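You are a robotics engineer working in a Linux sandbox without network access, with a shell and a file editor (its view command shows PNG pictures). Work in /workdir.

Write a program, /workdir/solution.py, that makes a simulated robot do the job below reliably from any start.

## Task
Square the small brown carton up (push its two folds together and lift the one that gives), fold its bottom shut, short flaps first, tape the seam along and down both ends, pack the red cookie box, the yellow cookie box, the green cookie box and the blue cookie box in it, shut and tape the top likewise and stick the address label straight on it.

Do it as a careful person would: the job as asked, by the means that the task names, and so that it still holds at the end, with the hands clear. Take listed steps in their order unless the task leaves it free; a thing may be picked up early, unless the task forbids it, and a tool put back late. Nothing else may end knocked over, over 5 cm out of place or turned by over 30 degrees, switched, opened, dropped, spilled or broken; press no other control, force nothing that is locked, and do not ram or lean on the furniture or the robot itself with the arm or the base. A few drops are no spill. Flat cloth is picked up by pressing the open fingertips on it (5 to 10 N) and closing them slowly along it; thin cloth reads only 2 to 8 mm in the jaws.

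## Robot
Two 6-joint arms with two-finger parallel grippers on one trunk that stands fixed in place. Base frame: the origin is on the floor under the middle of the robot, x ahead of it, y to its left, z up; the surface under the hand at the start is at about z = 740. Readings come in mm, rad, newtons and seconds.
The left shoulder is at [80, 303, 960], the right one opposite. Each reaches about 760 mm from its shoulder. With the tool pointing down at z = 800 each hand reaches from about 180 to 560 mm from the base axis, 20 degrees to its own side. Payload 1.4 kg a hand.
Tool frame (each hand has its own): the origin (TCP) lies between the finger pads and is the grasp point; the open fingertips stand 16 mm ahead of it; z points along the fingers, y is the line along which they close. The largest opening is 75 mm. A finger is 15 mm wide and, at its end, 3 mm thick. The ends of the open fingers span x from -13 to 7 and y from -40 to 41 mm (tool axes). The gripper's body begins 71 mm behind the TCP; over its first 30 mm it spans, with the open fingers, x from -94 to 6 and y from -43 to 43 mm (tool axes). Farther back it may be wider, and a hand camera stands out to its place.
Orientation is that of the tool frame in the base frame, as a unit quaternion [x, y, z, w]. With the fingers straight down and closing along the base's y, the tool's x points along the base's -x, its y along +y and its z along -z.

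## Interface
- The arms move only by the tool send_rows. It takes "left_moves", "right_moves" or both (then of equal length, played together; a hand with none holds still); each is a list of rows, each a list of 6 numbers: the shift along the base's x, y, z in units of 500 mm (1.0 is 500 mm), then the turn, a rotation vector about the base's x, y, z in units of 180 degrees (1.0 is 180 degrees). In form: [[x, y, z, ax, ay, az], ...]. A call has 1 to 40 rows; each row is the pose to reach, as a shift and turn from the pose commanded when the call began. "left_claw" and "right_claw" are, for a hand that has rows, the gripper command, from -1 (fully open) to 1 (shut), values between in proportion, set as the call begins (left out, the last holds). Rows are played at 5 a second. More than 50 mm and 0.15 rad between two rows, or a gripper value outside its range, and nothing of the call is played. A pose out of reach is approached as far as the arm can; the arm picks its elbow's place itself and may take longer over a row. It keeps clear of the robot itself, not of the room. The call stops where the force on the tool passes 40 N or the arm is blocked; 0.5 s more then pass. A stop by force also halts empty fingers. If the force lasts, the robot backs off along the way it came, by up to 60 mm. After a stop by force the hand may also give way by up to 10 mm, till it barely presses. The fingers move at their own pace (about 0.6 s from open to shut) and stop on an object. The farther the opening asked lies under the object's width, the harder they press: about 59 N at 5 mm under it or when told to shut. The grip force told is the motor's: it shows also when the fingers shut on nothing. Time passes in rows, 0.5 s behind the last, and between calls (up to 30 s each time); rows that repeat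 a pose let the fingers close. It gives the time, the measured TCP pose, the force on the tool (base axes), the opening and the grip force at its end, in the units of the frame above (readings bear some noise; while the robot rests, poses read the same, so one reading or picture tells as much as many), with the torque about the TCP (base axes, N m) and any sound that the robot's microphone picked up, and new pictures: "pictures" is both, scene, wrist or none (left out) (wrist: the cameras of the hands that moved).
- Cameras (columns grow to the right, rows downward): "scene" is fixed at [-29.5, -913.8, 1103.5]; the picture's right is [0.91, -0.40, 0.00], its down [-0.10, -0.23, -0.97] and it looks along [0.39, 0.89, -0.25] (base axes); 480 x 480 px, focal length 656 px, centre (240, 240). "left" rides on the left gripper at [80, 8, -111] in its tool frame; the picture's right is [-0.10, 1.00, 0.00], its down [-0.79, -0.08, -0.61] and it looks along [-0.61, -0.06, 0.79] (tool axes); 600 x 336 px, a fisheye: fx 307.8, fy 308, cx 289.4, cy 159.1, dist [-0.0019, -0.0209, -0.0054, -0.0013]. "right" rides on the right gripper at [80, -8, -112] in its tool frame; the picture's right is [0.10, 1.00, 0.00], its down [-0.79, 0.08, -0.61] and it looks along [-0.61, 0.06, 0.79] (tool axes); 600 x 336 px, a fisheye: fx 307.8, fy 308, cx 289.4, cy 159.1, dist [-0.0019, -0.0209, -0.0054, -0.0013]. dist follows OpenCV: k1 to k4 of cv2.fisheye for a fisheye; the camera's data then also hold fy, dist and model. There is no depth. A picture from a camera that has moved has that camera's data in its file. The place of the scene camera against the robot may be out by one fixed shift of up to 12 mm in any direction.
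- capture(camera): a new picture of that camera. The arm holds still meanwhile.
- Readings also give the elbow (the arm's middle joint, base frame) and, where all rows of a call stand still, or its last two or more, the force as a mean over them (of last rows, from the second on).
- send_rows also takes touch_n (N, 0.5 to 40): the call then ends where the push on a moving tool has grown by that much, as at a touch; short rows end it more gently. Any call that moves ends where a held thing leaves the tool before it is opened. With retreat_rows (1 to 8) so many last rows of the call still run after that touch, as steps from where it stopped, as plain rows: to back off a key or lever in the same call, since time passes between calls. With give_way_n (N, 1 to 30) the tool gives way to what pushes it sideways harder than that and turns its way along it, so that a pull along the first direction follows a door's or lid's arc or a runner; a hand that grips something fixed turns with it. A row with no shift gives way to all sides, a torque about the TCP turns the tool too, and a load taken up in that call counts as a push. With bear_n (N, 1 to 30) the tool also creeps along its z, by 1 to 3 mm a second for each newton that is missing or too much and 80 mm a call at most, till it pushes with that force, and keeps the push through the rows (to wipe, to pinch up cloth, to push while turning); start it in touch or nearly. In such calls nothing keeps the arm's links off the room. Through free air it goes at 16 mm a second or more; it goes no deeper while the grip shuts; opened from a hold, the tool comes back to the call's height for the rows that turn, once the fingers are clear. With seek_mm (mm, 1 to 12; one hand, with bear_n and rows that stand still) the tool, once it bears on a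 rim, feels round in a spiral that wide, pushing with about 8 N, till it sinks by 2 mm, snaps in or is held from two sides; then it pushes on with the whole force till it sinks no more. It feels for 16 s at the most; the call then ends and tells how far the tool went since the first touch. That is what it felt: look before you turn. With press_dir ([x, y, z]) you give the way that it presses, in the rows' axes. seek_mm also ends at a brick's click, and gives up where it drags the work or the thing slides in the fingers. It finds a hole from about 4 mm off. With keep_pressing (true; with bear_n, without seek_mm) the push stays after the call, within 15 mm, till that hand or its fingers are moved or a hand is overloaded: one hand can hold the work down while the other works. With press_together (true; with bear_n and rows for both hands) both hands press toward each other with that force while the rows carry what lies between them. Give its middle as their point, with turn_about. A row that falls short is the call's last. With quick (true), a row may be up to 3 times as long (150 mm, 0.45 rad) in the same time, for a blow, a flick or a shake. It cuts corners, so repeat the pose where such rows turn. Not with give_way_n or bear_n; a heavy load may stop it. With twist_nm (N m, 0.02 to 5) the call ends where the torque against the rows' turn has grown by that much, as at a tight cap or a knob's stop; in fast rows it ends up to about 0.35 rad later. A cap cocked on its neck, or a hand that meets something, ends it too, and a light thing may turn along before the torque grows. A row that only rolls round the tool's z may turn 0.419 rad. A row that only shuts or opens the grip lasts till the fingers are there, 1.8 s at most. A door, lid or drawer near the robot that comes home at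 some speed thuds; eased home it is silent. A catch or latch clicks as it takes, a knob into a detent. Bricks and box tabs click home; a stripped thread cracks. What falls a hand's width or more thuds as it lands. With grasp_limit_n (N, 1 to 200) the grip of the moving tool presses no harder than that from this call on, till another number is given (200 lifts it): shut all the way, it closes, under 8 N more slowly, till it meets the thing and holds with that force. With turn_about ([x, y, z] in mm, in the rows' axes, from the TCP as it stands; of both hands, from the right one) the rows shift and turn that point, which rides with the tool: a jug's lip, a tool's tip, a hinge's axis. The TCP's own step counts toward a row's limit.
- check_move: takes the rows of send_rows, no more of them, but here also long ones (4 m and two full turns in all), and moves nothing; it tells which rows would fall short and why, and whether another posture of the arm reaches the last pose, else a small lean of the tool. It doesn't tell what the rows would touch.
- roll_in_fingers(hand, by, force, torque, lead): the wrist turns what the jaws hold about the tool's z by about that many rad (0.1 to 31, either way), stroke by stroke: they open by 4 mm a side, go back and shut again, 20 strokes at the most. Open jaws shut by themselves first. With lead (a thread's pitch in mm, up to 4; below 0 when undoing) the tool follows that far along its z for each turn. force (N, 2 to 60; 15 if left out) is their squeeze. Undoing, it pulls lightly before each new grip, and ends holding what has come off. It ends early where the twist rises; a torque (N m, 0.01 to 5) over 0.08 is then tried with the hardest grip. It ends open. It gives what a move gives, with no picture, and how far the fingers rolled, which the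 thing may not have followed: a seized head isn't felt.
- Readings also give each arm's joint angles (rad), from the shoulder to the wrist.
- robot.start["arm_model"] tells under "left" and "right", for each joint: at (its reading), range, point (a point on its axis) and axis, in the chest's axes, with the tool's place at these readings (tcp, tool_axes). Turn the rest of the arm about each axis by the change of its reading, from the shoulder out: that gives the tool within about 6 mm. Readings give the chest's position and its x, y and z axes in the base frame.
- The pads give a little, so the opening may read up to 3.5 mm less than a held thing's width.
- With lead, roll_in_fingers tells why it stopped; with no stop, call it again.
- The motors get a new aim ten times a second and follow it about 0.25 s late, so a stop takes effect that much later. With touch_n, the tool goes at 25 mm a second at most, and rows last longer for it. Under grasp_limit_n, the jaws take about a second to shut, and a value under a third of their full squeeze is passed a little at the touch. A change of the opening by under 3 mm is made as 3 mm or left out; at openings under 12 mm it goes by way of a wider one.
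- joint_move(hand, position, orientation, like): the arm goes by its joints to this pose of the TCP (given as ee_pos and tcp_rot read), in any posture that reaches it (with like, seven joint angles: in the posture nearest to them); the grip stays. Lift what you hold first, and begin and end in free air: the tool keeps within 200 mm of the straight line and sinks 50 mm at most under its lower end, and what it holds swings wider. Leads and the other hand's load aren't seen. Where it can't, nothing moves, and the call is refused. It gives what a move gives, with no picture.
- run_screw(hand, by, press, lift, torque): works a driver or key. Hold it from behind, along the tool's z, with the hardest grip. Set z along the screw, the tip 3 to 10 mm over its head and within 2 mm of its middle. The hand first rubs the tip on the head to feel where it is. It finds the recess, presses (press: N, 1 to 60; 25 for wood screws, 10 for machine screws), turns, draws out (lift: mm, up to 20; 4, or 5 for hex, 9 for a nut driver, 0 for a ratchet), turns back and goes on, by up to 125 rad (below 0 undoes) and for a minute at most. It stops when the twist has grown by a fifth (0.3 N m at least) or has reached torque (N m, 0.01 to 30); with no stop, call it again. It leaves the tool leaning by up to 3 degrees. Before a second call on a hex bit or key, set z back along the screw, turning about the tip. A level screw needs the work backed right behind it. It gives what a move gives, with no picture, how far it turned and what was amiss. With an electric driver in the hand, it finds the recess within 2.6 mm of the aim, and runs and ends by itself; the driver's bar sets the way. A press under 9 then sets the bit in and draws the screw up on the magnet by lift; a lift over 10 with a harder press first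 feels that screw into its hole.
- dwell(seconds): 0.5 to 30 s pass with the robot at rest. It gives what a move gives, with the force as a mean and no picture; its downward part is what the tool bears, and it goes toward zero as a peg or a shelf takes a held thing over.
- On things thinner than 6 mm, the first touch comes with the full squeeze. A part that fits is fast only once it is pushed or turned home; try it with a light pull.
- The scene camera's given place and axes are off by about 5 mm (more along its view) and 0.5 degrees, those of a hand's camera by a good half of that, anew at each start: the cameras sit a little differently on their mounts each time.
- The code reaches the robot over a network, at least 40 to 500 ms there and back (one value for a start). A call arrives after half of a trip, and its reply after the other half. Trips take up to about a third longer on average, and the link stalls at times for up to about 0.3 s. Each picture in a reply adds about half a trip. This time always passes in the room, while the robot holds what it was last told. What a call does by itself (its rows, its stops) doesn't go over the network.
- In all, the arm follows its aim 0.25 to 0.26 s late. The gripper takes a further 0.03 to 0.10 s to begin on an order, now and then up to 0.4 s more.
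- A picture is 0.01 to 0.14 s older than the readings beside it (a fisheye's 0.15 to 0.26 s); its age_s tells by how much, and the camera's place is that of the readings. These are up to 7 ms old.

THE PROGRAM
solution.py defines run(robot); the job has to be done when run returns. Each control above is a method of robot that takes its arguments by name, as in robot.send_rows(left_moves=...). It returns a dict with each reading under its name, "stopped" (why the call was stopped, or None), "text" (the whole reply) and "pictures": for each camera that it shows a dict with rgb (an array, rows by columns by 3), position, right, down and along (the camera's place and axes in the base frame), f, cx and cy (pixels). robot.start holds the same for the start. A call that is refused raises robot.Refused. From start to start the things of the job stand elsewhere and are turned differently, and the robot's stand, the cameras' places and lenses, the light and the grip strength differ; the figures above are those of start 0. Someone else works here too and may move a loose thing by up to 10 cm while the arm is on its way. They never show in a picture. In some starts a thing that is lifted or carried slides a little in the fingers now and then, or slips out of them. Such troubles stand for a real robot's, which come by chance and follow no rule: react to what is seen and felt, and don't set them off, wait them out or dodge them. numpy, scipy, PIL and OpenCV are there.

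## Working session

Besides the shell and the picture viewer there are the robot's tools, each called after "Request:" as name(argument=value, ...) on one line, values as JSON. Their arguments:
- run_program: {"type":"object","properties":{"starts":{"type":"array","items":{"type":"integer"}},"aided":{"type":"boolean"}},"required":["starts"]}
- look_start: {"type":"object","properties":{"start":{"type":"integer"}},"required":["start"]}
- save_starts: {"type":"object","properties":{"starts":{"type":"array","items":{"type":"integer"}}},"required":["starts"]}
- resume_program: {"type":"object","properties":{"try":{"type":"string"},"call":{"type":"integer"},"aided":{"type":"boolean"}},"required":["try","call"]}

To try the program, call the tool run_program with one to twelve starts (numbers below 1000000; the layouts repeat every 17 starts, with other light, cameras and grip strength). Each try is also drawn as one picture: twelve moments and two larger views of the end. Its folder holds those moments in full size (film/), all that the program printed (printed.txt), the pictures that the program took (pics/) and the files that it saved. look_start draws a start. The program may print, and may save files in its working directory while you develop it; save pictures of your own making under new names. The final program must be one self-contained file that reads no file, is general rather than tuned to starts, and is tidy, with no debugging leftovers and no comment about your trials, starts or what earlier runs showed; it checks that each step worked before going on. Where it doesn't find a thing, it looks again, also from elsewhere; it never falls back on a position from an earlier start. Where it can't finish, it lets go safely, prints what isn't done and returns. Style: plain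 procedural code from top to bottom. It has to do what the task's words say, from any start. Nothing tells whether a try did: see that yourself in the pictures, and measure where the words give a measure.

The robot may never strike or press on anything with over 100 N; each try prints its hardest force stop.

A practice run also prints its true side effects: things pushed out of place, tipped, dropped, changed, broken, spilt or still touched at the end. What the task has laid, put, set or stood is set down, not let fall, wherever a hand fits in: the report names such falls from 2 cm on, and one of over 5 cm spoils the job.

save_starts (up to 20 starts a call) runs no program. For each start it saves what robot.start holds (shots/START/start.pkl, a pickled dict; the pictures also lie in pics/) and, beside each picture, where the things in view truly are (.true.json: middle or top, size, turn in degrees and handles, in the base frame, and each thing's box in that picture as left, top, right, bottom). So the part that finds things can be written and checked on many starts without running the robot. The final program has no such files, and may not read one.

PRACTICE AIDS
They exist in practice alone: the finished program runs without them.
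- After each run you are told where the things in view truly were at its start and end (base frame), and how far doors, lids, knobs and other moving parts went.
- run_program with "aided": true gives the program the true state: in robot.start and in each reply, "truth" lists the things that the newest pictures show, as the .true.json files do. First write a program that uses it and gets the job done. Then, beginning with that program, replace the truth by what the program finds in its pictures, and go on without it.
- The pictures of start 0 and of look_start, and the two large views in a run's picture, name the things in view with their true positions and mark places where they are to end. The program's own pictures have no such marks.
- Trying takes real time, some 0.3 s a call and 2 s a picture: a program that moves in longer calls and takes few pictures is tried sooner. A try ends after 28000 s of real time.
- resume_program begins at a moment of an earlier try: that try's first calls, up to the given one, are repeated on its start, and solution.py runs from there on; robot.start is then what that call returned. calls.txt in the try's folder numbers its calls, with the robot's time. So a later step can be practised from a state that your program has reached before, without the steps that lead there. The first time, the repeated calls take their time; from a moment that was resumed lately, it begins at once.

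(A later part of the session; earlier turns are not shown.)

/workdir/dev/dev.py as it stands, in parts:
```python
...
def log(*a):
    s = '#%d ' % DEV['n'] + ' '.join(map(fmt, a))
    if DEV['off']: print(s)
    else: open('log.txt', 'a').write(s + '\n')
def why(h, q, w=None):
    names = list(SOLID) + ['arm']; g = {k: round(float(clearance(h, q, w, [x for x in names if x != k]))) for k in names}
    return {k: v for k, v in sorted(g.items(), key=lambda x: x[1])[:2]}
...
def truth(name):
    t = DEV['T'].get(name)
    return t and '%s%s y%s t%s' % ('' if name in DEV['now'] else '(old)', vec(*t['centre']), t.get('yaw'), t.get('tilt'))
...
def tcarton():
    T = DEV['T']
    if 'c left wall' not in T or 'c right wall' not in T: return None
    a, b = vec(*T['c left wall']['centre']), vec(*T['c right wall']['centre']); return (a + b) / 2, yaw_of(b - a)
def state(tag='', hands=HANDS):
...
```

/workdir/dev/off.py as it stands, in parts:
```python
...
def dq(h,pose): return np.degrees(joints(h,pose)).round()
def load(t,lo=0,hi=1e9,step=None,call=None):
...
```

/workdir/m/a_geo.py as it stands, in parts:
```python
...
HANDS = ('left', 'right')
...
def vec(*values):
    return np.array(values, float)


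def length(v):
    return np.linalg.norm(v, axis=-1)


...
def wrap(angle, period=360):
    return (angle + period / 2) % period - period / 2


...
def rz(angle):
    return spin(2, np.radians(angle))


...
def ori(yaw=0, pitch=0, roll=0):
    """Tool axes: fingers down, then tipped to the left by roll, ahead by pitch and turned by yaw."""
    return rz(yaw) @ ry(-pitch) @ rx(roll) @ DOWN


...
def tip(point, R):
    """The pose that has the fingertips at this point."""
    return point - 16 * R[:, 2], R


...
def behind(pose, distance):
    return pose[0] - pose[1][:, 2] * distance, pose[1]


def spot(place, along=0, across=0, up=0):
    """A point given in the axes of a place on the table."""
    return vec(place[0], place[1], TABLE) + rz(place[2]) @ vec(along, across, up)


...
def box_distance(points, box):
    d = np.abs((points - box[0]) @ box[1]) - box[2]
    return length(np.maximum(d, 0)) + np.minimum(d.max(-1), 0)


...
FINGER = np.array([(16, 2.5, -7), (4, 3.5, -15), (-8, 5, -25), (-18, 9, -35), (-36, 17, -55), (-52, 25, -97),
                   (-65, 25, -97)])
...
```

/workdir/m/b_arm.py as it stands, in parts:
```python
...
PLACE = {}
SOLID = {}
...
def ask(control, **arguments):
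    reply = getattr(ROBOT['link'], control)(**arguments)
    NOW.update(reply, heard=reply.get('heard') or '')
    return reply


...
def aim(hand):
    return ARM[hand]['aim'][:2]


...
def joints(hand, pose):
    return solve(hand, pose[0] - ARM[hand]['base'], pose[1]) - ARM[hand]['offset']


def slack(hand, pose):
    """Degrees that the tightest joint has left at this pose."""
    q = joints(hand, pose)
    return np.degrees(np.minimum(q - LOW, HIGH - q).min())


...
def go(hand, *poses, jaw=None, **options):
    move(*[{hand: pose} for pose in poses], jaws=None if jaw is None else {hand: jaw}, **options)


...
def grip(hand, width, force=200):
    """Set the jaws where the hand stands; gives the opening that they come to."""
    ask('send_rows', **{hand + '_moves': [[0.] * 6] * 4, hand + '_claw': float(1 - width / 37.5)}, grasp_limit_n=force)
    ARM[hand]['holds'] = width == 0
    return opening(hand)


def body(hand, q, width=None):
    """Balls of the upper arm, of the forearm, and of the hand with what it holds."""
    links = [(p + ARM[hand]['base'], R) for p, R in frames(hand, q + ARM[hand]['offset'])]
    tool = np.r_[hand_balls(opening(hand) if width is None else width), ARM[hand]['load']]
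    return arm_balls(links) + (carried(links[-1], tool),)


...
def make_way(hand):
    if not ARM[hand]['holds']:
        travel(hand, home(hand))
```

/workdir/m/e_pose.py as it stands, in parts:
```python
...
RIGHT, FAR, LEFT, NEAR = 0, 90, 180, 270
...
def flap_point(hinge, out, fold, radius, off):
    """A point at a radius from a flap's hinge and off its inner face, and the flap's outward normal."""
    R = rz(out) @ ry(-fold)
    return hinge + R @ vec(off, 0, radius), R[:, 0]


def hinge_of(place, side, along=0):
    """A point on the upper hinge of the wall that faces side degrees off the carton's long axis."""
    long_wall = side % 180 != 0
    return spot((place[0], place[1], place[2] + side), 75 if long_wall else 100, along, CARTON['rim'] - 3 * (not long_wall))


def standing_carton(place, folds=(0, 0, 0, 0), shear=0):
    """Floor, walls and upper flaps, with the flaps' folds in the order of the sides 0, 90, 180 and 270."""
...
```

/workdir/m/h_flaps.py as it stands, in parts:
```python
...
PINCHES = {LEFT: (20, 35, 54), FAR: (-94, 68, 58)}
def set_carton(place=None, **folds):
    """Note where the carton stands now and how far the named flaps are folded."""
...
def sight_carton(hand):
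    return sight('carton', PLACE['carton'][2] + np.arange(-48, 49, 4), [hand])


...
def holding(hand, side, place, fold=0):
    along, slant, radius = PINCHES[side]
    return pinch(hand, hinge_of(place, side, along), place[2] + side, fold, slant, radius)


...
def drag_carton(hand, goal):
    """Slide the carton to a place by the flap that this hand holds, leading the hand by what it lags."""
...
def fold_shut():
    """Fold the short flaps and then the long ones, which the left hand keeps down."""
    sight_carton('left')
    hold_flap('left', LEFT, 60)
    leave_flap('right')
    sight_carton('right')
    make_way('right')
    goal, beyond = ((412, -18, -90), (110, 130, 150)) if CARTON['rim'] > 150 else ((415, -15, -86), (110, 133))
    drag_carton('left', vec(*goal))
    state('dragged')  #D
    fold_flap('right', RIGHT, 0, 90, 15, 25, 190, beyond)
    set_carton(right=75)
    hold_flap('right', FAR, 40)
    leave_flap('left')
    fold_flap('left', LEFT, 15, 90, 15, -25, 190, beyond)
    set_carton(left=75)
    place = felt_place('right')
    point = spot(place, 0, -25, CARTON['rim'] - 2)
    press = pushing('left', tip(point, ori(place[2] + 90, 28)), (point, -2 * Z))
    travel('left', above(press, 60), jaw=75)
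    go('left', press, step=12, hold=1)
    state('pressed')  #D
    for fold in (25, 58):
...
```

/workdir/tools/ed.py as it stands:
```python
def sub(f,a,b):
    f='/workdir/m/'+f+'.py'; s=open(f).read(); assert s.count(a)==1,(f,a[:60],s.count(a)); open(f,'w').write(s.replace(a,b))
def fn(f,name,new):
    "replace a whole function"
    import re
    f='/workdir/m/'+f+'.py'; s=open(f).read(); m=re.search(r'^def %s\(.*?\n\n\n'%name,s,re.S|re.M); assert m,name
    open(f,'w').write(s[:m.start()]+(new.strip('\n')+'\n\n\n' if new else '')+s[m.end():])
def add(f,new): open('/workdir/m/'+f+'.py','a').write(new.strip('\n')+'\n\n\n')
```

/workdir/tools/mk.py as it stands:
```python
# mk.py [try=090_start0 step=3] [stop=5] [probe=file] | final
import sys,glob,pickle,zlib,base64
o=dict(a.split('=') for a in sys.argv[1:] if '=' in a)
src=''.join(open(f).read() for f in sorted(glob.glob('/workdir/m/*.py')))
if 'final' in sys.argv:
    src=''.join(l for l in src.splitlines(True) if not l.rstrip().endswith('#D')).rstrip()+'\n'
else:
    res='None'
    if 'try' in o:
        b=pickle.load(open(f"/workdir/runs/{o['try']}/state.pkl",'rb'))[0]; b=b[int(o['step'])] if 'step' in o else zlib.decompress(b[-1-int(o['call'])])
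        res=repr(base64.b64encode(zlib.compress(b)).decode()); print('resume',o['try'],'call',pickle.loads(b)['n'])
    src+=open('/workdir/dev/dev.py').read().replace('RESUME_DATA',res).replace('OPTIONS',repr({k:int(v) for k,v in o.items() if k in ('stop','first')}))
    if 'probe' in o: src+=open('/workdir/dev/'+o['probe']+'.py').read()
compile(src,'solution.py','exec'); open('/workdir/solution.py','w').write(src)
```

Request:
resume_program(try="111_start0", call=295, aided=true)

```text
start 0: the program ran to its end; ended at 764 s after 61 calls; force stops 0; side effects: post carton left is still touched; post carton left top is still touched; picture: runs/112_start0/film.png
truly, at the start (base frame, mm): small brown carton middle [350.0, 84.0, 741.0], turned -99.0 degrees; red cookie box middle [305.0, 311.0, 759.0], turned -77.0 degrees; small brown carton inside top [306.0, 91.0, 818.0], turned -99.0 degrees; yellow cookie box middle [413.0, 425.0, 759.0], turned -144.0 degrees; green cookie box middle [437.0, 292.0, 759.0], turned -54.0 degrees; blue cookie box middle [534.0, 454.0, 759.0], turned 179.0 degrees; address label middle [371.0, -434.0, 815.0], turned -90.0 degrees; small brown carton back bottom flap middle [239.0, -50.0, 750.0], turned to 0.0 degrees (shut 90.0, open 0.0); small brown carton back wall middle [326.0, -64.0, 750.0], turned to 178.0 degrees (shut 90.0, open 0.0); small brown carton right wall middle [322.0, -89.0, 744.0], turned to 2.0 degrees (shut 90.0, open 0.0); small brown carton front bottom flap middle [263.0, 98.0, 741.0], turned to 0.0 degrees (shut 90.0, open 0.0); small brown carton left bottom flap middle [271.0, 122.0, 748.0], turned to 0.0 degrees (shut 90.0, open 0.0); small brown carton left wall middle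 [354.0, 108.0, 748.0], turned to 2.0 degrees (shut 90.0, open 0.0); small brown carton back top flap middle [413.0, -78.0, 750.0], turned to 0.0 degrees (shut 90.0, open 0.0); small brown carton right top flap middle [405.0, -103.0, 744.0], turned to -0.0 degrees (shut 90.0, open 0.0); small brown carton front top flap middle [437.0, 70.0, 741.0], turned to 0.0 degrees (shut 90.0, open 0.0)
truly, at the end (base frame, mm): small brown carton middle [444.0, -52.0, 791.0], turned -95.0 degrees; red cookie box middle [357.0, 5.0, 765.0], turned 84.0 degrees; small brown carton inside top [368.0, -46.0, 747.0], turned -95.0 degrees; yellow cookie box middle [411.0, 0.0, 765.0], turned 84.0 degrees; green cookie box middle [328.0, -98.0, 765.0], turned 86.0 degrees; blue cookie box middle [403.0, -105.0, 765.0], turned -94.0 degrees; address label middle [371.0, -434.0, 815.0], turned -90.0 degrees; small brown carton left top flap middle [375.0, 14.0, 838.0], turned to 89.2 degrees (shut 90.0, open 0.0); small brown carton left wall middle [376.0, 52.0, 791.0], turned to 87.4 degrees (shut 90.0, open 0.0); small brown carton right top flap middle [361.0, -119.0, 859.0], turned to 56.6 degrees (shut 90.0, open 0.0); small brown carton front top flap middle [439.0, -52.0, 879.0], turned to 8.5 degrees (shut 90.0, open 0.0); small brown carton back top flap middle [290.0, -47.0, 879.0], turned to -1.4 degrees (shut 90.0, open 0.0); small brown carton front bottom flap middle [406.0, -49.0, 741.0], turned to 90.0 degrees (shut 90.0, open 0.0); small brown carton back wall middle [291.0, -47.0, 791.0], turned to 92.6 degrees (shut 90.0, open 0.0); small brown carton back bottom flap middle [329.0, -50.0, 741.0], turned to 90.0 degrees (shut 90.0, open 0.0); small brown carton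 right wall middle [360.0, -151.0, 791.0], turned to 87.4 degrees (shut 90.0, open 0.0)
truly, parts that move: small brown carton back bottom flap turns from 90 (shut) to 0 (open) degrees: 0 at the start, 0 to 90.2 on the way, 90 at the end; small brown carton back wall turns from 90 (shut) to 0 (open) degrees: 178 at the start, 92.6 to 178 on the way, 92.6 at the end; small brown carton right wall turns from 90 (shut) to 0 (open) degrees: 2 at the start, 2 to 87.4 on the way, 87.4 at the end; small brown carton front bottom flap turns from 90 (shut) to 0 (open) degrees: 0 at the start, 0 to 90.3 on the way, 90 at the end; small brown carton left bottom flap turns from 90 (shut) to 0 (open) degrees: 0 at the start, 0 to 89.7 on the way, 89.7 at the end; small brown carton left wall turns from 90 (shut) to 0 (open) degrees: 2 at the start, 2 to 87.4 on the way, 87.4 at the end; small brown carton back top flap turns from 90 (shut) to 0 (open) degrees: 0 at the start, -2 to 1.1 on the way, -1.4 at the end; small brown carton right top flap turns from 90 (shut) to 0 (open) degrees: -0 at the start, -0.5 to 96.3 on the way, 56.6 at the end
FAIL 10 # 356 the flaps do not lie flat
```

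```bash
cd /workdir && W=150 tools/l 112_start0 304 357 | grep -v "^#[0-9]*  *r [0-9]" | head -42
```

```text
#304 carton [371.5 80.3 -127.2 3.7] 0.90 miss [1. 0.8 -0.7]
#306 [3.3 -2.8 0.6] l d[-2 3 -4] F[-2 1 -1] w2 r d[-1 0 -1] F[1 0 2] w75 t90 th87
#307 dragged l d[0 1 0] F[1 -1 1] w2 r d[-1 0 -1] F[1 -1 1] w75 t90 th87
#310 (0, 12, 190) l d[-2 -1 -1] F[-2 4 3] w2 r d[-3 6 1] F[-1 -3 -3] w75 mid [406 -14 791] y-89 t90 th87 Rt9
#311 (32, 23, 143) l d[-2 -1 -1] F[-1 1 5] w2 r d[1 -8 -2] F[-1 -5 1] w75 mid [406 -14 791] y-89 t90 th87 Rt21
#312 (43, 38, 178) l d[-2 -1 -1] F[-1 1 3] w2 r d[0 -7 -4] F[-2 -4 0] w75 mid [406 -14 791] y-89 t90 th87 Rt35
#313 (58, 56, 197) l d[-2 -1 -1] F[1 1 4] w2 r d[0 -6 -3] F[1 -3 3] w75 mid [406 -14 791] y-89 t90 th87 Rt52
#314 (76, 78, 207) l d[-1 1 -1] F[0 0 6] w2 r d[0 -3 -4] F[0 0 4] w75 mid [406 -14 791] y-89 t90 th87 Rt75
#315 (90, 92, 198) l d[0 2 -1] F[0 0 5] w2 r d[-1 -3 -2] F[0 0 6] w75 mid [406 -14 791] y-89 t90 th87 Rt89
#318 over l d[0 4 -1] F[0 -4 5] w2 r d[16 7 23] F[-4 3 10] w14 mid [406 -14 791] y-89 t90 th87 Ft-15 Rt96
#320 left it l d[-1 0 -1] F[-3 0 4] w2 r d[-1 -1 -3] F[2 0 0] w15 mid [406 -14 791] y-89 t90 th87 Ft-4 Rt55
#323 holds l d[-1 -1 -1] F[0 1 1] w2 r d[-3 -1 -3] F[-1 1 0] w2 mid [409 -14 791] y-88 t90 th87 Rt55
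#328 (0, 15, 190) l d[0 -11 3] F[-2 4 0] w75 r d[-4 1 -3] F[0 -3 0] w2 mid [407 -15 791] y-87 t90 th87 Lt8 Rt55
#329 (35, 27, 128) l d[1 6 0] F[-2 5 3] w75 r d[-3 0 -4] F[-2 0 3] w2 mid [408 -15 791] y-86 t90 th87 Lt20 Rt55
#330 (47, 44, 158) l d[1 5 -2] F[-2 4 4] w75 r d[-3 0 -4] F[-1 0 2] w2 mid [408 -15 791] y-86 t90 th87 Lt37 Rt55
#331 (64, 62, 171) l d[2 1 0] F[-1 1 4] w75 r d[-2 -1 -4] F[2 -2 5] w2 mid [408 -15 791] y-86 t90 th87 Lt58 Rt55
#332 (82, 82, 178) l d[1 -1 0] F[1 0 4] w75 r d[-2 -1 -4] F[1 0 4] w2 mid [408 -15 791] y-86 t90 th87 Lt78 Rt55
#333 (90, 90, 178) l d[2 -1 0] F[0 -1 4] w75 r d[-2 -1 -4] F[1 0 5] w2 mid [408 -15 791] y-86 t90 th87 Lt88 Rt55
#336 over l d[-3 2 -4] F[-1 -2 3] w14 r d[-2 -3 -5] F[-3 3 4] w2 t90 th87 Lt134 Rt55
#338 left it l d[0 -1 -3] F[0 0 -2] w15 r d[-3 0 -4] F[1 -2 4] w2 mid [408 -15 791] y-86 t90 th87 Lt76 Rt55
#340 pressed l d[-5 10 0] F[-1 2 4] w75 r d[-3 1 -4] F[1 -2 2] w2 mid [407 -16 791] y-86 t90 th87 Lt89 Rt69
#341 25 l d[-8 10 1] F[-2 2 8] w74 r d[-2 -3 7] F[6 1 9] w3 mid [406 -18 796] y-88 t94 th87 Ft14 Lt89 Rt69
#342 58 l d[-13 11 2] F[-3 1 10] w74 r d[13 -3 36] F[4 -4 18] w19 mid [404 -18 800] y-88 t97 th87 Ft16 Lt89 Rt70
#346 (0, 47, 290) l d[35 1 21] F[-2 1 0] w75 r d[-7 10 37] F[4 -5 18] w18 mid [390 -10 803] y-83 t100 th87 Ft20 Lt89 Rt74
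#347 (67, 62, 101) l d[8 -1 5] F[1 -1 1] w75 r d[0 8 35] F[2 0 13] w16 mid [392 -11 801] y-84 t98 th87 Ft22 Lt89 Rt76
#348 (82, 81, 120) l d[7 1 1] F[0 0 1] w75 r d[2 6 30] F[1 -1 12] w15 mid [394 -12 799] y-85 t96 th87 Ft25 Lt89 Rt77
#349 (90, 87, 122) l d[6 1 3] F[0 1 3] w75 r d[2 5 27] F[1 0 10] w14 mid [396 -12 797] y-86 t95 th87 Ft27 Lt89 Rt78
#351 right off l d[10 -15 7] F[2 -2 2] w75 r d[-5 13 16] F[3 4 5] w16 mid [380 -44 799] y-94 t95 th87 Ft21 Lt89 Rt75
#352 12 l d[5 -5 -5] F[2 -1 6] w70 r d[-9 8 9] F[1 2 2] w16 mid [372 -50 793] y-95 t91 th87 Ft22 Lt89 Rt76
#353 5 l d[7 1 -7] F[4 -1 9] w63 r d[-12 8 5] F[-1 1 2] w16 mid [368 -50 791] y-95 t90 th87 Ft22 Lt89 Rt76
#354 0 l d[-3 5 -7] F[0 1 15] w56 r d[-12 8 5] F[-1 2 2] w16 mid [368 -50 791] y-95 t90 th87 Ft23 Lt89 Rt77
#356 carton [388.1 -15.7 -93.9 -1. ] 0.36 miss [20.1 33.8 0.6]
#356 FAIL the flaps do not lie flat ['fold_shut']
```

```bash
cd /workdir && W=150 tools/l 112_start0 314 318; sed -n '/^def ori/,/^def axes/p;/^def hand_balls/,/^def carried/p;/^def finger_points/,/^def /p' m/a_geo.py | head -70; cat > /tmp/a.py <<'E'
exec(open('/workdir/dev/off.py').read())
for t,c in (('112_start0',317),('112_start0',318),('110_start0',135)):
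    load(t,call=c); print(PLACE['carton'],tcarton()); set_carton(vec(*tcarton()[0][:2],wrap(tcarton()[1]+90,180)-90))
    p,R=aim('right'); print(p,(p+16*R[:,2]-spot(PLACE['carton']))@rz(PLACE['carton'][2]),dq('right',(p,R)))
    B=np.concatenate(body('right',joints('right',aim('right')),15)[1:])
    for k,b in enumerate(SOLID['carton']):
        d=box_distance(B[:,:3],b)-B[:,3]; i=d.argmin()
        if d[i]<15: print(k,d[i].round(),((B[i,:3]-p)@R).round(),B[i,3])
E
tools/o
```

```text
#314 r 45.9 [410.6 -11.5 -86.8]
#314 (76, 78, 207) l d[-1 1 -1] F[0 0 6] w2 r d[0 -3 -4] F[0 0 4] w75 mid [406 -14 791] y-89 t90 th87 Rt75
#315 r 43.3 [411.9 -9.9 -86.6]
#315 (90, 92, 198) l d[0 2 -1] F[0 0 5] w2 r d[-1 -3 -2] F[0 0 6] w75 mid [406 -14 791] y-89 t90 th87 Rt89
#318 over l d[0 4 -1] F[0 -4 5] w2 r d[16 7 23] F[-4 3 10] w14 mid [406 -14 791] y-89 t90 th87 Ft-15 Rt96
def ori(yaw=0, pitch=0, roll=0):
    """Tool axes: fingers down, then tipped to the left by roll, ahead by pitch and turned by yaw."""
    return rz(yaw) @ ry(-pitch) @ rx(roll) @ DOWN


def axes(z, x):
def finger_points(opening, side):
    return np.array([(x, side * (opening / 2 + y), z) for z, thick, back in FINGER for x in (back, 7) for y in (0, thick)])


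def hand_balls(opening):
def hand_balls(opening):
    """Balls (x, y, z, radius) that fill the gripper and its camera, in the tool's axes."""
    balls = [(x, side * (opening + thick) / 2, z, thick / 2) for z, thick, back in FINGER[:-1] for side in (1, -1)
             for x in np.linspace(back + thick / 2, 7 - thick / 2, 2 + int(-back / 40))]
    balls += [(x, y, -77, 13) for x in (-85, -58, -32, -5) for y in (-31, 0, 31)]
    balls += [(-44, 0, z, 31) for z in (-110, -135, -160, -185)]
    return np.array(balls + [(-84, 0, -105, 14), (15, 0, -125, 8), (50, 0, -125, 8), (90, 0, -124, 23)])


def carried(pose, balls):
[411.7 -12.2 -86.6] (array([368. , -49.5, 791. ]), np.float64(-94.50660688376833))
[409.6 -62.4 858.4] [  2.5  45.2 104.3] [24. 31. 97. 34. 71. 21.]
2 15.0 [  90.   -0. -124.] 23.0
4 -9.0 [-47.  16. -36.] 8.5
8 5.0 [  90.   -0. -124.] 23.0
[411.7 -12.2 -86.6] (array([368. , -49.5, 791. ]), np.float64(-94.50660688376833))
[411.6 -72.3 828. ] [14.3 47.3 73. ] [25. 38. 91. 40. 77. 22.]
2 10.0 [  90.   -0. -124.] 23.0
3 -1.0 [-30. -12. -18.] 4.5
4 -11.0 [-32. -20. -52.] 12.5
8 -3.0 [  90.   -0. -124.] 23.0
[409.2 -16.2 -90.2] (array([304. , -35. , 863.5]), np.float64(-122.26475572111065))
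[406.8 -86.4 890.8] [-15.9 114.2 135.4] [24. 33. 84. 55. 80. 25.]
1 9.0 [  90.    0. -124.] 23.0
3 6.0 [  50.    0. -125.] 8.0
```

```bash
cd /workdir && grep -n "^FINGER" m/a_geo.py; cat > /tmp/a.py <<'E'
exec(open('/workdir/dev/off.py').read())
load('112_start0',0,0,call=317); place=PLACE['carton']; set_carton(place)
for hand,side,roll,sg in (('right',RIGHT,25,-1),('left',LEFT,-25,1)):
  for p1 in (8,12,15,20):
    for along in (0,8,15,22,30):
        o=[]
        for fold,rad,width in ((50,56,75),(90,48,75),(92,48,15),(110,46,15),(133,46,15),(150,46,15)):
            point,normal=flap_point(hinge_of(place,side,along*sg),place[2]+side,fold,rad,3)
            steep=np.interp(fold,(90,150),(1,.55)); R=ori(place[2]+90,np.interp(fold,(90,150),(15,p1)),roll*steep)
            P=tip(point+np.sign(roll)*width/2*R[:,1],R); B=np.concatenate(body(hand,joints(hand,P),width)[1:])
            o.append('%d/%d'%tuple((box_distance(B[:,:3],SOLID['carton'][k])-B[:,3]).min() for k in (4,8)))
        if hand=='right' or along==15: print(hand,p1,along,*o)
E
tools/o
```

```text
132:FINGER = np.array([(16, 2.5, -7), (4, 3.5, -15), (-8, 5, -25), (-18, 9, -35), (-36, 17, -55), (-52, 25, -97),
right 8 0 24/55 -4/37 -4/26 -7/20 -10/11 -11/7
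right 8 8 27/47 3/37 3/31 0/22 -2/11 -4/6
right 8 15 30/40 10/30 10/30 7/24 4/13 2/7
right 8 22 34/33 17/23 17/23 14/23 11/17 9/11
right 8 30 40/26 25/16 25/16 22/16 19/18 17/13
right 12 0 24/55 -4/37 -4/26 -5/19 -6/7 -6/0
right 12 8 27/47 3/37 3/31 2/21 1/9 1/3
right 12 15 30/40 10/30 10/30 9/24 8/14 8/9
right 12 22 34/33 17/23 17/23 16/21 15/16 15/10
right 12 30 40/26 25/16 25/15 24/13 23/14 23/8
right 15 0 24/55 -4/37 -4/27 -3/18 -3/5 -2/0
right 15 8 27/47 3/37 3/31 4/20 4/10 5/6
right 15 15 30/40 10/30 10/30 11/24 11/15 12/8
right 15 22 34/33 17/23 17/23 18/19 18/13 19/6
right 15 30 40/26 25/16 25/15 26/11 26/10 27/6
right 20 0 24/55 -4/37 -4/27 -1/16 1/6 4/8
right 20 8 27/47 3/37 3/31 6/20 9/12 12/2
right 20 15 30/40 10/30 10/29 13/23 16/10 19/0
right 20 22 34/33 17/23 17/23 20/16 23/10 26/2
right 20 30 40/26 25/16 25/15 28/9 31/4 34/2
left 8 15 30/40 10/30 10/30 7/24 4/13 2/7
left 12 15 30/40 10/30 10/30 9/24 8/14 8/9
left 15 15 30/40 10/30 10/30 11/24 11/15 12/8
left 20 15 30/40 10/30 10/29 13/23 16/10 19/0
```

```bash
cd /workdir && cat > /tmp/e.py <<'E'
exec(open('tools/ed.py').read())
sub('h_flaps',"""    sight_carton('right')
    make_way('right')
    goal,""","""    goal,""")
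sub('h_flaps',"""    drag_carton('left', vec(*goal))
    state('dragged')  #D
""","""    for _ in range(2):
        make_way('right')
        drag_carton('left', vec(*goal))
        if length((sight_carton('right') - goal) * (1, .5, 4)) < 12:
            break
    state('dragged')  #D
""")
sub('h_flaps',"RIGHT, 0, 90, 15, 25","RIGHT, -22, 90, 15, 25")
sub('h_flaps',"LEFT, 15, 90, 15, -25","LEFT, 22, 90, 15, -25")
E
python3 /tmp/e.py; python3 tools/mk.py try=111_start0 step=10
```

```text
resume 111_start0 call 295
```

Request:
resume_program(try="111_start0", call=295, aided=true)

```text
start 0: the program ran to its end; ended at 765 s after 70 calls; force stops 0; side effects: post carton back top is still touched; post carton front top is still touched; picture: runs/113_start0/film.png
truly, at the start (base frame, mm): small brown carton middle [350.0, 84.0, 741.0], turned -99.0 degrees; red cookie box middle [305.0, 311.0, 759.0], turned -77.0 degrees; small brown carton inside top [306.0, 91.0, 818.0], turned -99.0 degrees; yellow cookie box middle [413.0, 425.0, 759.0], turned -144.0 degrees; green cookie box middle [437.0, 292.0, 759.0], turned -54.0 degrees; blue cookie box middle [534.0, 454.0, 759.0], turned 179.0 degrees; address label middle [371.0, -434.0, 815.0], turned -90.0 degrees; small brown carton back bottom flap middle [239.0, -50.0, 750.0], turned to 0.0 degrees (shut 90.0, open 0.0); small brown carton back wall middle [326.0, -64.0, 750.0], turned to 178.0 degrees (shut 90.0, open 0.0); small brown carton right wall middle [322.0, -89.0, 744.0], turned to 2.0 degrees (shut 90.0, open 0.0); small brown carton front bottom flap middle [263.0, 98.0, 741.0], turned to 0.0 degrees (shut 90.0, open 0.0); small brown carton left bottom flap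 middle [271.0, 122.0, 748.0], turned to 0.0 degrees (shut 90.0, open 0.0); small brown carton left wall middle [354.0, 108.0, 748.0], turned to 2.0 degrees (shut 90.0, open 0.0); small brown carton back top flap middle [413.0, -78.0, 750.0], turned to 0.0 degrees (shut 90.0, open 0.0); small brown carton right top flap middle [405.0, -103.0, 744.0], turned to -0.0 degrees (shut 90.0, open 0.0); small brown carton front top flap middle [437.0, 70.0, 741.0], turned to 0.0 degrees (shut 90.0, open 0.0)
truly, at the end (base frame, mm): small brown carton middle [487.0, -10.0, 791.0], turned -88.0 degrees; red cookie box middle [388.0, 38.0, 765.0], turned 87.0 degrees; small brown carton inside top [410.0, -13.0, 747.0], turned -88.0 degrees; yellow cookie box middle [453.0, 37.0, 765.0], turned 94.0 degrees; green cookie box middle [377.0, -69.0, 765.0], turned 94.0 degrees; blue cookie box middle [453.0, -66.0, 765.0], turned -92.0 degrees; address label middle [371.0, -434.0, 815.0], turned -90.0 degrees; small brown carton right top flap middle [412.0, -79.0, 839.0], turned to 88.5 degrees (shut 90.0, open 0.0); small brown carton left top flap middle [409.0, 48.0, 839.0], turned to 88.8 degrees (shut 90.0, open 0.0); small brown carton back top flap middle [363.0, -20.0, 866.0], turned to 49.7 degrees (shut 90.0, open 0.0); small brown carton right wall middle [415.0, -117.0, 791.0], turned to 88.1 degrees (shut 90.0, open 0.0); small brown carton front top flap middle [455.0, -11.0, 862.0], turned to 57.7 degrees (shut 90.0, open 0.0); small brown carton left wall middle [406.0, 86.0, 791.0], turned to 88.1 degrees (shut 90.0, open 0.0); small brown carton right bottom flap middle [412.0, -79.0, 745.0], turned to 89.7 degrees (shut 90.0, open 0.0); small brown carton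 back wall middle [334.0, -21.0, 791.0], turned to 91.9 degrees (shut 90.0, open 0.0); small brown carton front bottom flap middle [449.0, -11.0, 741.0], turned to 90.0 degrees (shut 90.0, open 0.0)
truly, parts that move: small brown carton back bottom flap turns from 90 (shut) to 0 (open) degrees: 0 at the start, 0 to 90 on the way, 90 at the end; small brown carton back wall turns from 90 (shut) to 0 (open) degrees: 178 at the start, 91.9 to 178 on the way, 91.9 at the end; small brown carton right wall turns from 90 (shut) to 0 (open) degrees: 2 at the start, 2 to 88.1 on the way, 88.1 at the end; small brown carton front bottom flap turns from 90 (shut) to 0 (open) degrees: 0 at the start, 0 to 90 on the way, 90 at the end; small brown carton left bottom flap turns from 90 (shut) to 0 (open) degrees: 0 at the start, 0 to 89.7 on the way, 89.7 at the end; small brown carton left wall turns from 90 (shut) to 0 (open) degrees: 2 at the start, 2 to 88.1 on the way, 88.1 at the end; small brown carton back top flap turns from 90 (shut) to 0 (open) degrees: 0 at the start, 0 to 49.7 on the way, 49.7 at the end; small brown carton right top flap turns from 90 (shut) to 0 (open) degrees: -0 at the start, -0.3 to 134.3 on the way, 88.5 at the end
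FAIL 10 # 365 a flap did not fold
```

```bash
cd /workdir && W=150 tools/l 113_start0 303 314 | grep "carton\|dragged"; W=150 tools/l 113_start0 340 357
```

```text
#307 carton [406.2 -8. -89.9 1.3] 0.78 miss [48.2 -52. 46.3]
#312 carton [410.8 -13.1 -86.4 1.5] 0.92 miss [53.3 -55.1 50.8]
#312 dragged l d[0 1 0] F[1 -2 1] w2 r d[1 -1 -1] F[-2 0 -2] w75 t90 th87
#342 over l d[-3 3 -3] F[-1 -2 3] w14 r d[2 -4 -1] F[0 2 5] w2 mid [411 -16 791] y-86 t90 th87 Lt134 Rt76
#344 left it l d[0 0 -2] F[-1 0 -1] w15 r d[0 0 -1] F[2 -2 4] w2 mid [411 -16 791] y-86 t90 th87 Lt76 Rt76
#346 pressed l d[-4 1 -2] F[0 0 2] w75 r d[0 0 -1] F[1 0 4] w2 mid [411 -16 791] y-86 t90 th87 Lt92 Rt92
#347 25 l d[-4 1 -2] F[0 0 2] w75 r d[1 -1 -1] F[2 0 2] w2 mid [411 -16 791] y-87 t90 th87 Ft25 Lt93 Rt92
#348 58 l d[-4 0 -3] F[-1 0 1] w75 r d[-1 -1 -4] F[2 1 1] w2 mid [410 -16 791] y-87 t90 th87 Ft57 Lt93 Rt92
#352 r 49.4 [402.3 -13. -85.4]
#352 (0, 19, 290) l d[8 3 2] F[-7 2 -1] w75 r d[-7 1 -7] F[7 -1 2] w2 mid [407 -16 791] y-87 t90 th88 Bt9 Ft58 Lt89 Rt86
#353 r 46.7 [408.3 -13.7 -86.2]
#353 (39, 20, 215) l d[-11 2 -1] F[-5 1 5] w75 r d[-2 0 -5] F[2 0 2] w2 mid [410 -16 791] y-88 t90 th88 Bt14 Ft58 Lt89 Rt87
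#354 r 48.1 [407.4 -13.7 -86.1]
#354 (40, 34, 289) l d[-9 3 -3] F[-7 0 2] w75 r d[-3 0 -6] F[4 -1 2] w2 mid [410 -16 791] y-87 t90 th88 Bt26 Ft58 Lt89 Rt87
#355 r 48.1 [408.1 -13.7 -86.2]
#355 (54, 52, 315) l d[-6 3 -4] F[-4 1 4] w75 r d[-2 -1 -6] F[2 -1 3] w2 mid [410 -16 791] y-87 t90 th88 Bt46 Ft58 Lt89 Rt88
#356 r 47.7 [408.8 -13.6 -86.2]
#356 (72, 55, 324) l d[-9 2 9] F[-8 2 19] w75 r d[-2 0 -5] F[2 -1 1] w2 mid [410 -16 791] y-87 t90 th88 Bt49 Ft58 Lt89 Rt89
#357 r 48.1 [408.1 -13.7 -86.2]
#357 (75, 56, 391) l d[-11 3 12] F[-8 4 20] w75 r d[-2 -1 -6] F[2 -2 -1] w2 mid [410 -16 791] y-87 t90 th88 Bt49 Ft58 Lt89 Rt89
```

```bash
cd /workdir && ls runs/113_start0/film; W=150 tools/l 110_start0 156 175 | grep -v "^#[0-9]*  *r [0-9]"
```

```text
00_652s.png
01_652s.png
02_686s.png
03_686s.png
04_686s.png
05_723s.png
06_723s.png
07_762s.png
08_762s.png
09_762s.png
10_765s.png
11_765s.png
#157 pressed l d[-3 2 -3] F[-1 1 4] w75 r d[0 0 -2] F[1 0 1] w2 mid [408 -14 865] y-90 t90 th87 Lb94 Rb95
#158 25 l d[-4 1 -3] F[1 -1 2] w75 r d[0 -2 -2] F[1 0 3] w2 mid [408 -14 865] y-91 t90 th87 Bb24 Lb95 Rb95
#159 58 l d[-3 0 -3] F[0 0 1] w75 r d[1 -2 -3] F[0 0 4] w2 mid [407 -14 866] y-91 t90 th87 Bb57 Lb95 Rb95
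#163 (0, 18, 290) l d[7 1 0] F[-7 2 -2] w75 r d[-4 0 -5] F[5 -2 2] w2 mid [404 -14 866] y-91 t90 th88 Bb58 Fb13 Lb87 Rb89
#164 (38, 18, 219) l d[-8 1 -1] F[-6 2 4] w75 r d[3 -2 -4] F[2 1 1] w2 mid [412 -16 865] y-93 t90 th88 Bb58 Bt3 Fb14 Lb86 Rb89
#165 (38, 34, 300) l d[-8 0 -6] F[-7 1 3] w75 r d[2 -2 -5] F[6 1 2] w2 mid [412 -16 865] y-93 t90 th88 Bb58 Bt3 Fb29 Lb87 Rb89
#166 (54, 50, 317) l d[-8 0 -5] F[-5 1 4] w75 r d[3 -2 -4] F[3 1 1] w2 mid [413 -16 865] y-93 t90 th88 Bb58 Bt3 Fb48 Lb88 Rb88
#167 (70, 74, 333) l d[-5 -1 -7] F[-2 -2 5] w75 r d[3 -3 -4] F[2 1 3] w2 mid [413 -16 865] y-93 t90 th88 Bb58 Bt3 Fb74 Lb89 Rb88
#168 (90, 90, 318) l d[-6 -1 -2] F[0 1 11] w74 r d[4 -4 -4] F[1 0 2] w2 mid [413 -16 865] y-93 t90 th88 Bb58 Fb90 Lb90 Rb90
#170 right off l d[-4 -1 -1] F[0 1 11] w75 r d[-1 0 -1] F[0 0 -1] w14 mid [414 -18 865] y-93 t90 th88 Bb56 Fb90 Lb90 Rb90
#171 12 l d[-3 -2 -2] F[-2 0 9] w70 r d[-1 0 0] F[1 1 -1] w14 mid [415 -16 865] y-93 t90 th88 Bb71 Fb90 Lb90 Rb90
#172 5 l d[-1 0 -2] F[-1 0 11] w62 r d[-1 0 0] F[1 1 0] w14 mid [414 -16 865] y-93 t90 th87 Bb84 Fb90 Lb90 Rb90
#173 0 l d[-1 1 -1] F[0 -2 15] w56 r d[-1 0 0] F[0 2 -1] w14 mid [413 -16 865] y-93 t90 th87 Bb90 Fb90 Lb90 Rb90
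#175 carton [414.6 -13.5 -92.2 -0.6] 0.85 miss [1.6 3. 0.6]
#175 == 5 taking the tape gun t 336 cpu 3
```

```bash
cd /workdir && cat > /tmp/a.py <<'E'
exec(open('/workdir/dev/off.py').read())
for t,c in (('113_start0',356),('113_start0',357),('110_start0',167)):
    load(t,0,0,call=c)
    for h in HANDS: q=joints(h,aim(h)); print(h,aim(h)[0],dq(h,aim(h)),why(h,q,75))
E
tools/o; python3 - <<'E'
from PIL import Image
im=Image.open('/workdir/runs/113_start0/film.png'); print(im.size); w,h=im.size
im.crop((0,h-w//2*3//4-40,w,h)).save('/workdir/view/a.png')
E
```

```text
left [404.7  43.5 889.5] [ 41.  18. 111.  19.  92. -42.] {'carton': -7, 'arm': 60}
right [ 443.2 -105.3  875. ] [  9.  31. 137. -47.  26. -83.] {'carton': -2, 'gun': 48}
left [405.7  43.6 886.8] [ 41.  18. 111.  19.  92. -42.] {'carton': -6, 'arm': 61}
right [ 443.2 -105.3  875. ] [  9.  31. 137. -47.  26. -83.] {'carton': -2, 'gun': 48}
left [414.5  39.3 963.3] [ 39.  15.  97.  36.  89. -47.] {'carton': 0, 'arm': 58}
right [ 435.6 -110.2  947. ] [  9.  13. 140. -34.  30. -80.] {'carton': -2, 'arm': 58}
(1280, 1000)
```

View /workdir/view/a.png

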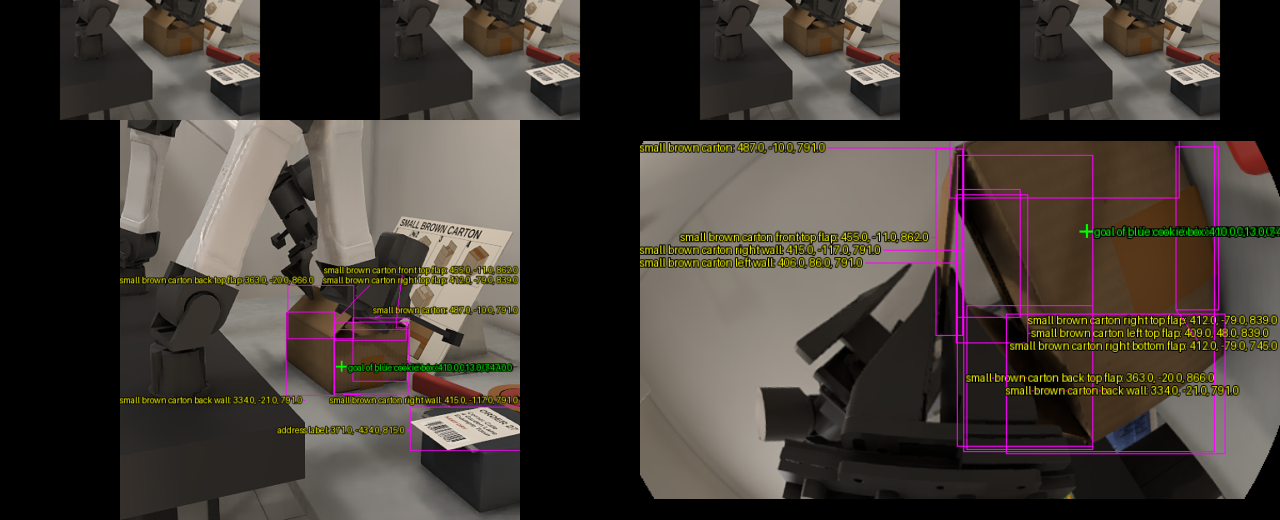

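```bash
cd /workdir && W=150 tools/l 113_start0 362 365; cat > dev/p.py <<'E'
def probe():
    ims=[ask('capture',camera=c)['pictures'][c]['rgb'] for c in ('left','right','scene')]
    s=cv2.resize(ims[2][180:348,180:380],None,fx=4,fy=4,interpolation=cv2.INTER_CUBIC)
    im=np.hstack([np.vstack(ims[:2]),s]); im=(255*(im/255.)**.55).astype(np.uint8)
    cv2.imwrite('p.png',im[...,::-1])
    for n in ('red','yellow','green','blue'): log(n,truth(n))
    grip('right',14); state('open')
    for d in (5,10,20,40): go('right',behind(aim('right'),d),hold=2); state(d)
E
python3 tools/mk.py try=113_start0 call=357 stop=10 probe=p
```

```text
#362 r 46.5 [408.6 -13.7 -86.2]
#362 (77, 56, 500) l d[-10 3 13] F[-7 4 22] w75 r d[-2 0 -5] F[3 0 0] w2 mid [410 -16 791] y-87 t90 th88 Bt50 Ft58 Lt89 Rt88
#363 r 47.4 [407.7 -13.6 -86.1]
#363 (76, 57, 500) l d[-11 3 12] F[-9 4 22] w75 r d[-3 0 -6] F[3 0 0] w2 mid [410 -16 791] y-87 t90 th88 Bt50 Ft58 Lt89 Rt88
#364 r 47.8 [407.9 -13.6 -86.1]
#364 (77, 56, 500) l d[-10 3 13] F[-7 4 22] w75 r d[-2 0 -6] F[2 0 0] w2 mid [410 -16 791] y-87 t90 th88 Bt50 Ft58 Lt89 Rt88
#365 r 47.5 [408.3 -13.5 -86.1]
#365 (76, 56, 500) l d[-10 3 12] F[-8 3 21] w75 r d[-2 0 -6] F[3 -1 2] w2 mid [410 -16 791] y-87 t90 th88 Bt50 Ft58 Lt89 Rt88
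#365 FAIL a flap did not fold ['fold_shut', 'fold_flap']
resume 113_start0 call 357
```

Request:
resume_program(try="113_start0", call=357, aided=true)

```text
start 0: the program ran to its end; ended at 765 s after 8 calls; force stops 0; side effects: post carton back top is still touched; post carton front top is still touched; picture: runs/114_start0/film.png
truly, at the start (base frame, mm): small brown carton middle [350.0, 84.0, 741.0], turned -99.0 degrees; red cookie box middle [305.0, 311.0, 759.0], turned -77.0 degrees; small brown carton inside top [306.0, 91.0, 818.0], turned -99.0 degrees; yellow cookie box middle [413.0, 425.0, 759.0], turned -144.0 degrees; green cookie box middle [437.0, 292.0, 759.0], turned -54.0 degrees; blue cookie box middle [534.0, 454.0, 759.0], turned 179.0 degrees; address label middle [371.0, -434.0, 815.0], turned -90.0 degrees; small brown carton back bottom flap middle [239.0, -50.0, 750.0], turned to 0.0 degrees (shut 90.0, open 0.0); small brown carton back wall middle [326.0, -64.0, 750.0], turned to 178.0 degrees (shut 90.0, open 0.0); small brown carton right wall middle [322.0, -89.0, 744.0], turned to 2.0 degrees (shut 90.0, open 0.0); small brown carton front bottom flap middle [263.0, 98.0, 741.0], turned to 0.0 degrees (shut 90.0, open 0.0); small brown carton left bottom flap middle [271.0, 122.0, 748.0], turned to 0.0 degrees (shut 90.0, open 0.0); small brown carton left wall middle [354.0, 108.0, 748.0], turned to 2.0 degrees (shut 90.0, open 0.0); small brown carton back top flap middle [413.0, -78.0, 750.0], turned to 0.0 degrees (shut 90.0, open 0.0); small brown carton right top flap middle [405.0, -103.0, 744.0], turned to -0.0 degrees (shut 90.0, open 0.0); small brown carton front top flap middle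 [437.0, 70.0, 741.0], turned to 0.0 degrees (shut 90.0, open 0.0)
truly, at the end (base frame, mm): small brown carton middle [484.0, -13.0, 791.0], turned -90.0 degrees; blue cookie box middle [448.0, -68.0, 765.0], turned -94.0 degrees; address label middle [371.0, -434.0, 815.0], turned -90.0 degrees; small brown carton left top flap middle [408.0, 48.0, 839.0], turned to 88.6 degrees (shut 90.0, open 0.0); small brown carton back top flap middle [368.0, -18.0, 849.0], turned to 78.7 degrees (shut 90.0, open 0.0); small brown carton front top flap middle [455.0, -13.0, 866.0], turned to 48.6 degrees (shut 90.0, open 0.0); small brown carton left wall middle [407.0, 86.0, 791.0], turned to 88.1 degrees (shut 90.0, open 0.0); small brown carton right top flap middle [406.0, -79.0, 838.0], turned to 89.4 degrees (shut 90.0, open 0.0); small brown carton right wall middle [407.0, -117.0, 791.0], turned to 88.1 degrees (shut 90.0, open 0.0); small brown carton back wall middle [331.0, -18.0, 791.0], turned to 92.0 degrees (shut 90.0, open 0.0); small brown carton back bottom flap middle [369.0, -18.0, 741.0], turned to 90.0 degrees (shut 90.0, open 0.0); small brown carton right bottom flap middle [406.0, -79.0, 745.0], turned to 89.7 degrees (shut 90.0, open 0.0); red tape gun middle [519.0, -323.0, 769.0], turned -76.0 degrees; carton leaflet middle [651.0, 85.0, 873.0], turned -93.0 degrees; label feeder middle [397.0, -434.0, 777.0], turned -90.0 degrees
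truly, parts that move: small brown carton back bottom flap turns from 90 (shut) to 0 (open) degrees: 0 at the start, 0 to 90 on the way, 90 at the end; small brown carton back wall turns from 90 (shut) to 0 (open) degrees: 178 at the start, 91.9 to 178 on the way, 92 at the end; small brown carton right wall turns from 90 (shut) to 0 (open) degrees: 2 at the start, 2 to 88.1 on the way, 88.1 at the end; small brown carton front bottom flap turns from 90 (shut) to 0 (open) degrees: 0 at the start, 0 to 90 on the way, 90 at the end; small brown carton left bottom flap turns from 90 (shut) to 0 (open) degrees: 0 at the start, 0 to 89.7 on the way, 89.7 at the end; small brown carton left wall turns from 90 (shut) to 0 (open) degrees: 2 at the start, 2 to 88.1 on the way, 88.1 at the end; small brown carton back top flap turns from 90 (shut) to 0 (open) degrees: 0 at the start, 0 to 78.7 on the way, 78.7 at the end; small brown carton right top flap turns from 90 (shut) to 0 (open) degrees: -0 at the start, -0.3 to 134.3 on the way, 89.4 at the end
OK to 10 # 357
```

```bash
cd /workdir && W=150 tools/l 114_start0 357 370
```

```text
#360 red (old)[388. 38. 765.] y88.0 t0
#360 yellow (old)[453. 37. 765.] y94.0 t0
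#360 green (old)[377. -69. 765.] y94.0 t0
#360 blue [453. -66. 765.] y-92.0 t0
#361 open l d[-3 5 -8] F[-1 -1 7] w75 r d[-2 -2 -7] F[0 -1 1] w14 mid [407 -16 791] y-90 t90 th88 Bt78 Ft51 Lt89 Rt89
#362 5 l d[-3 5 -7] F[-2 -1 6] w75 r d[4 -2 0] F[0 0 0] w14 mid [407 -16 791] y-90 t90 th88 Bt79 Ft49 Lt89 Rt89
#363 10 l d[-3 5 -7] F[-1 -1 6] w75 r d[0 0 -2] F[2 1 -1] w14 mid [407 -16 791] y-90 t90 th88 Bt79 Ft48 Lt89 Rt89
#364 20 l d[-3 5 -7] F[-1 0 6] w75 r d[-1 0 -2] F[2 2 -1] w14 mid [407 -16 791] y-90 t90 th88 Bt79 Ft49 Lt89 Rt89
#365 40 l d[-3 5 -7] F[-2 -1 6] w75 r d[0 0 -2] F[0 1 -1] w14 mid [407 -16 791] y-90 t90 th88 Bt79 Ft49 Lt89 Rt89
```

View /workdir/runs/114_start0/p.png

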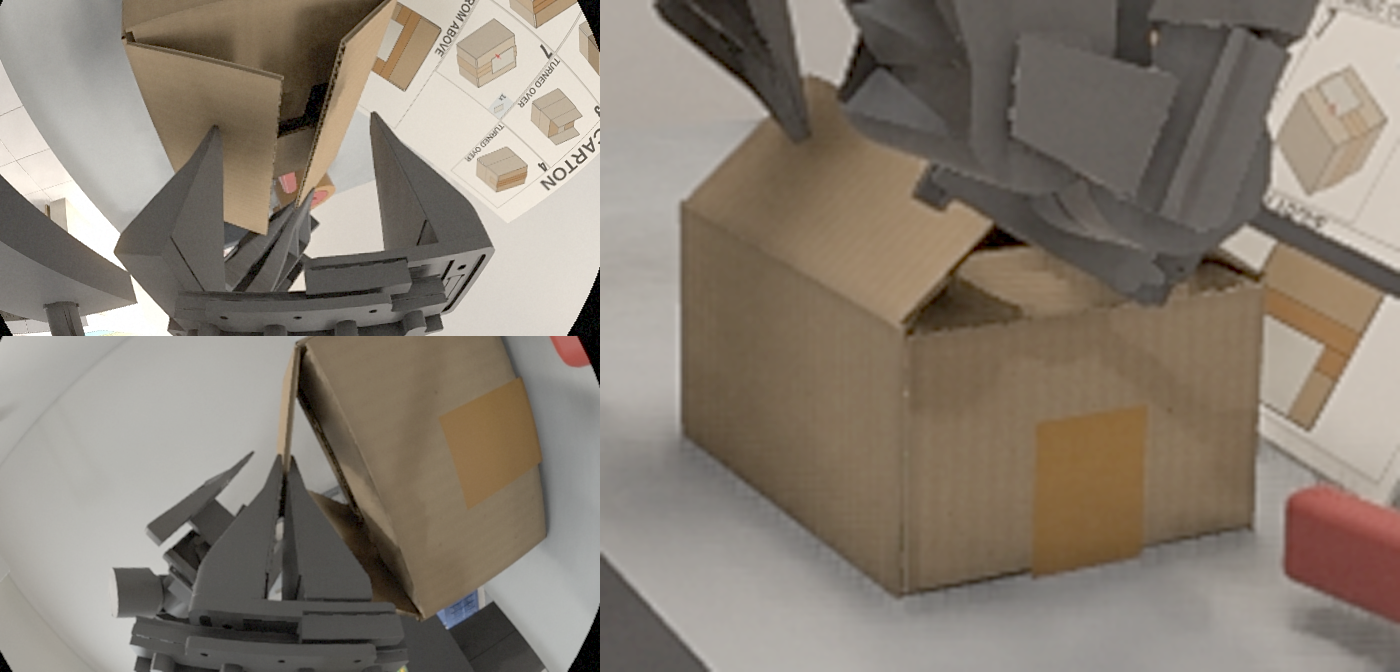

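```bash
cd /workdir && cat > /tmp/a.py <<'E'
exec(open('/workdir/dev/off.py').read())
load('113_start0',0,0,call=357); place=PLACE['carton']
def pts(P):
    F=np.array([[np.interp(z,FINGER[::-1,0],FINGER[::-1,k]) for k in range(3)] for z in np.arange(-70,16.1,2)])
    L=[(x,y,z) for z,t,b in F for x in np.linspace(b,7,12) for y in np.linspace(-t-1.5,t+1.5,7)]
    return P[0]+np.array(L)@P[1].T
for al,sl,rad in ((-94,68,58),(-94,68,50),(-94,68,44),(-98,68,50),(-98,68,44),(-94,60,50),(-96,60,44),(-96,52,50),(-96,52,44),(-96,45,50)):
  o=[]
  for fold in (58,52,46):
    PINCHES[FAR]=(al,sl,rad); P=holding('right',FAR,place,fold); Q=pts(P)
    near=min(box_distance(Q,standing_carton(place,(90,fold,90,f))[8]).min() for f in range(0,91,3))
    B=standing_carton(place,(88,fold,90,0))
    o.append('near %d short %d sl %d |'%(near,min(box_distance(Q,B[k]).min() for k in (1,2)),slack('right',P)))
  print(al,sl,rad,*o)
E
tools/o
```

```text
-94 68 58 near 0 short 21 sl 23 | near 4 short 25 sl 23 | near 14 short 29 sl 22 |
-94 68 50 near 0 short 17 sl 23 | near 4 short 20 sl 23 | near 13 short 23 sl 22 |
-94 68 44 near 0 short 13 sl 23 | near 4 short 16 sl 23 | near 12 short 19 sl 22 |
-98 68 50 near 2 short 17 sl 23 | near 7 short 20 sl 22 | near 15 short 23 sl 22 |
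-98 68 44 near 3 short 14 sl 23 | near 8 short 16 sl 22 | near 14 short 19 sl 22 |
-94 60 50 near -1 short 16 sl 34 | near -1 short 19 sl 33 | near 9 short 22 sl 33 |
-96 60 44 near -1 short 13 sl 33 | near -1 short 15 sl 33 | near 8 short 18 sl 32 |
-96 52 50 near -1 short 15 sl 33 | near -1 short 18 sl 37 | near 6 short 21 sl 38 |
-96 52 44 near -1 short 12 sl 34 | near -1 short 15 sl 37 | near 5 short 17 sl 38 |
-96 45 50 near -1 short 15 sl 31 | near -1 short 18 sl 36 | near 5 short 21 sl 40 |
```

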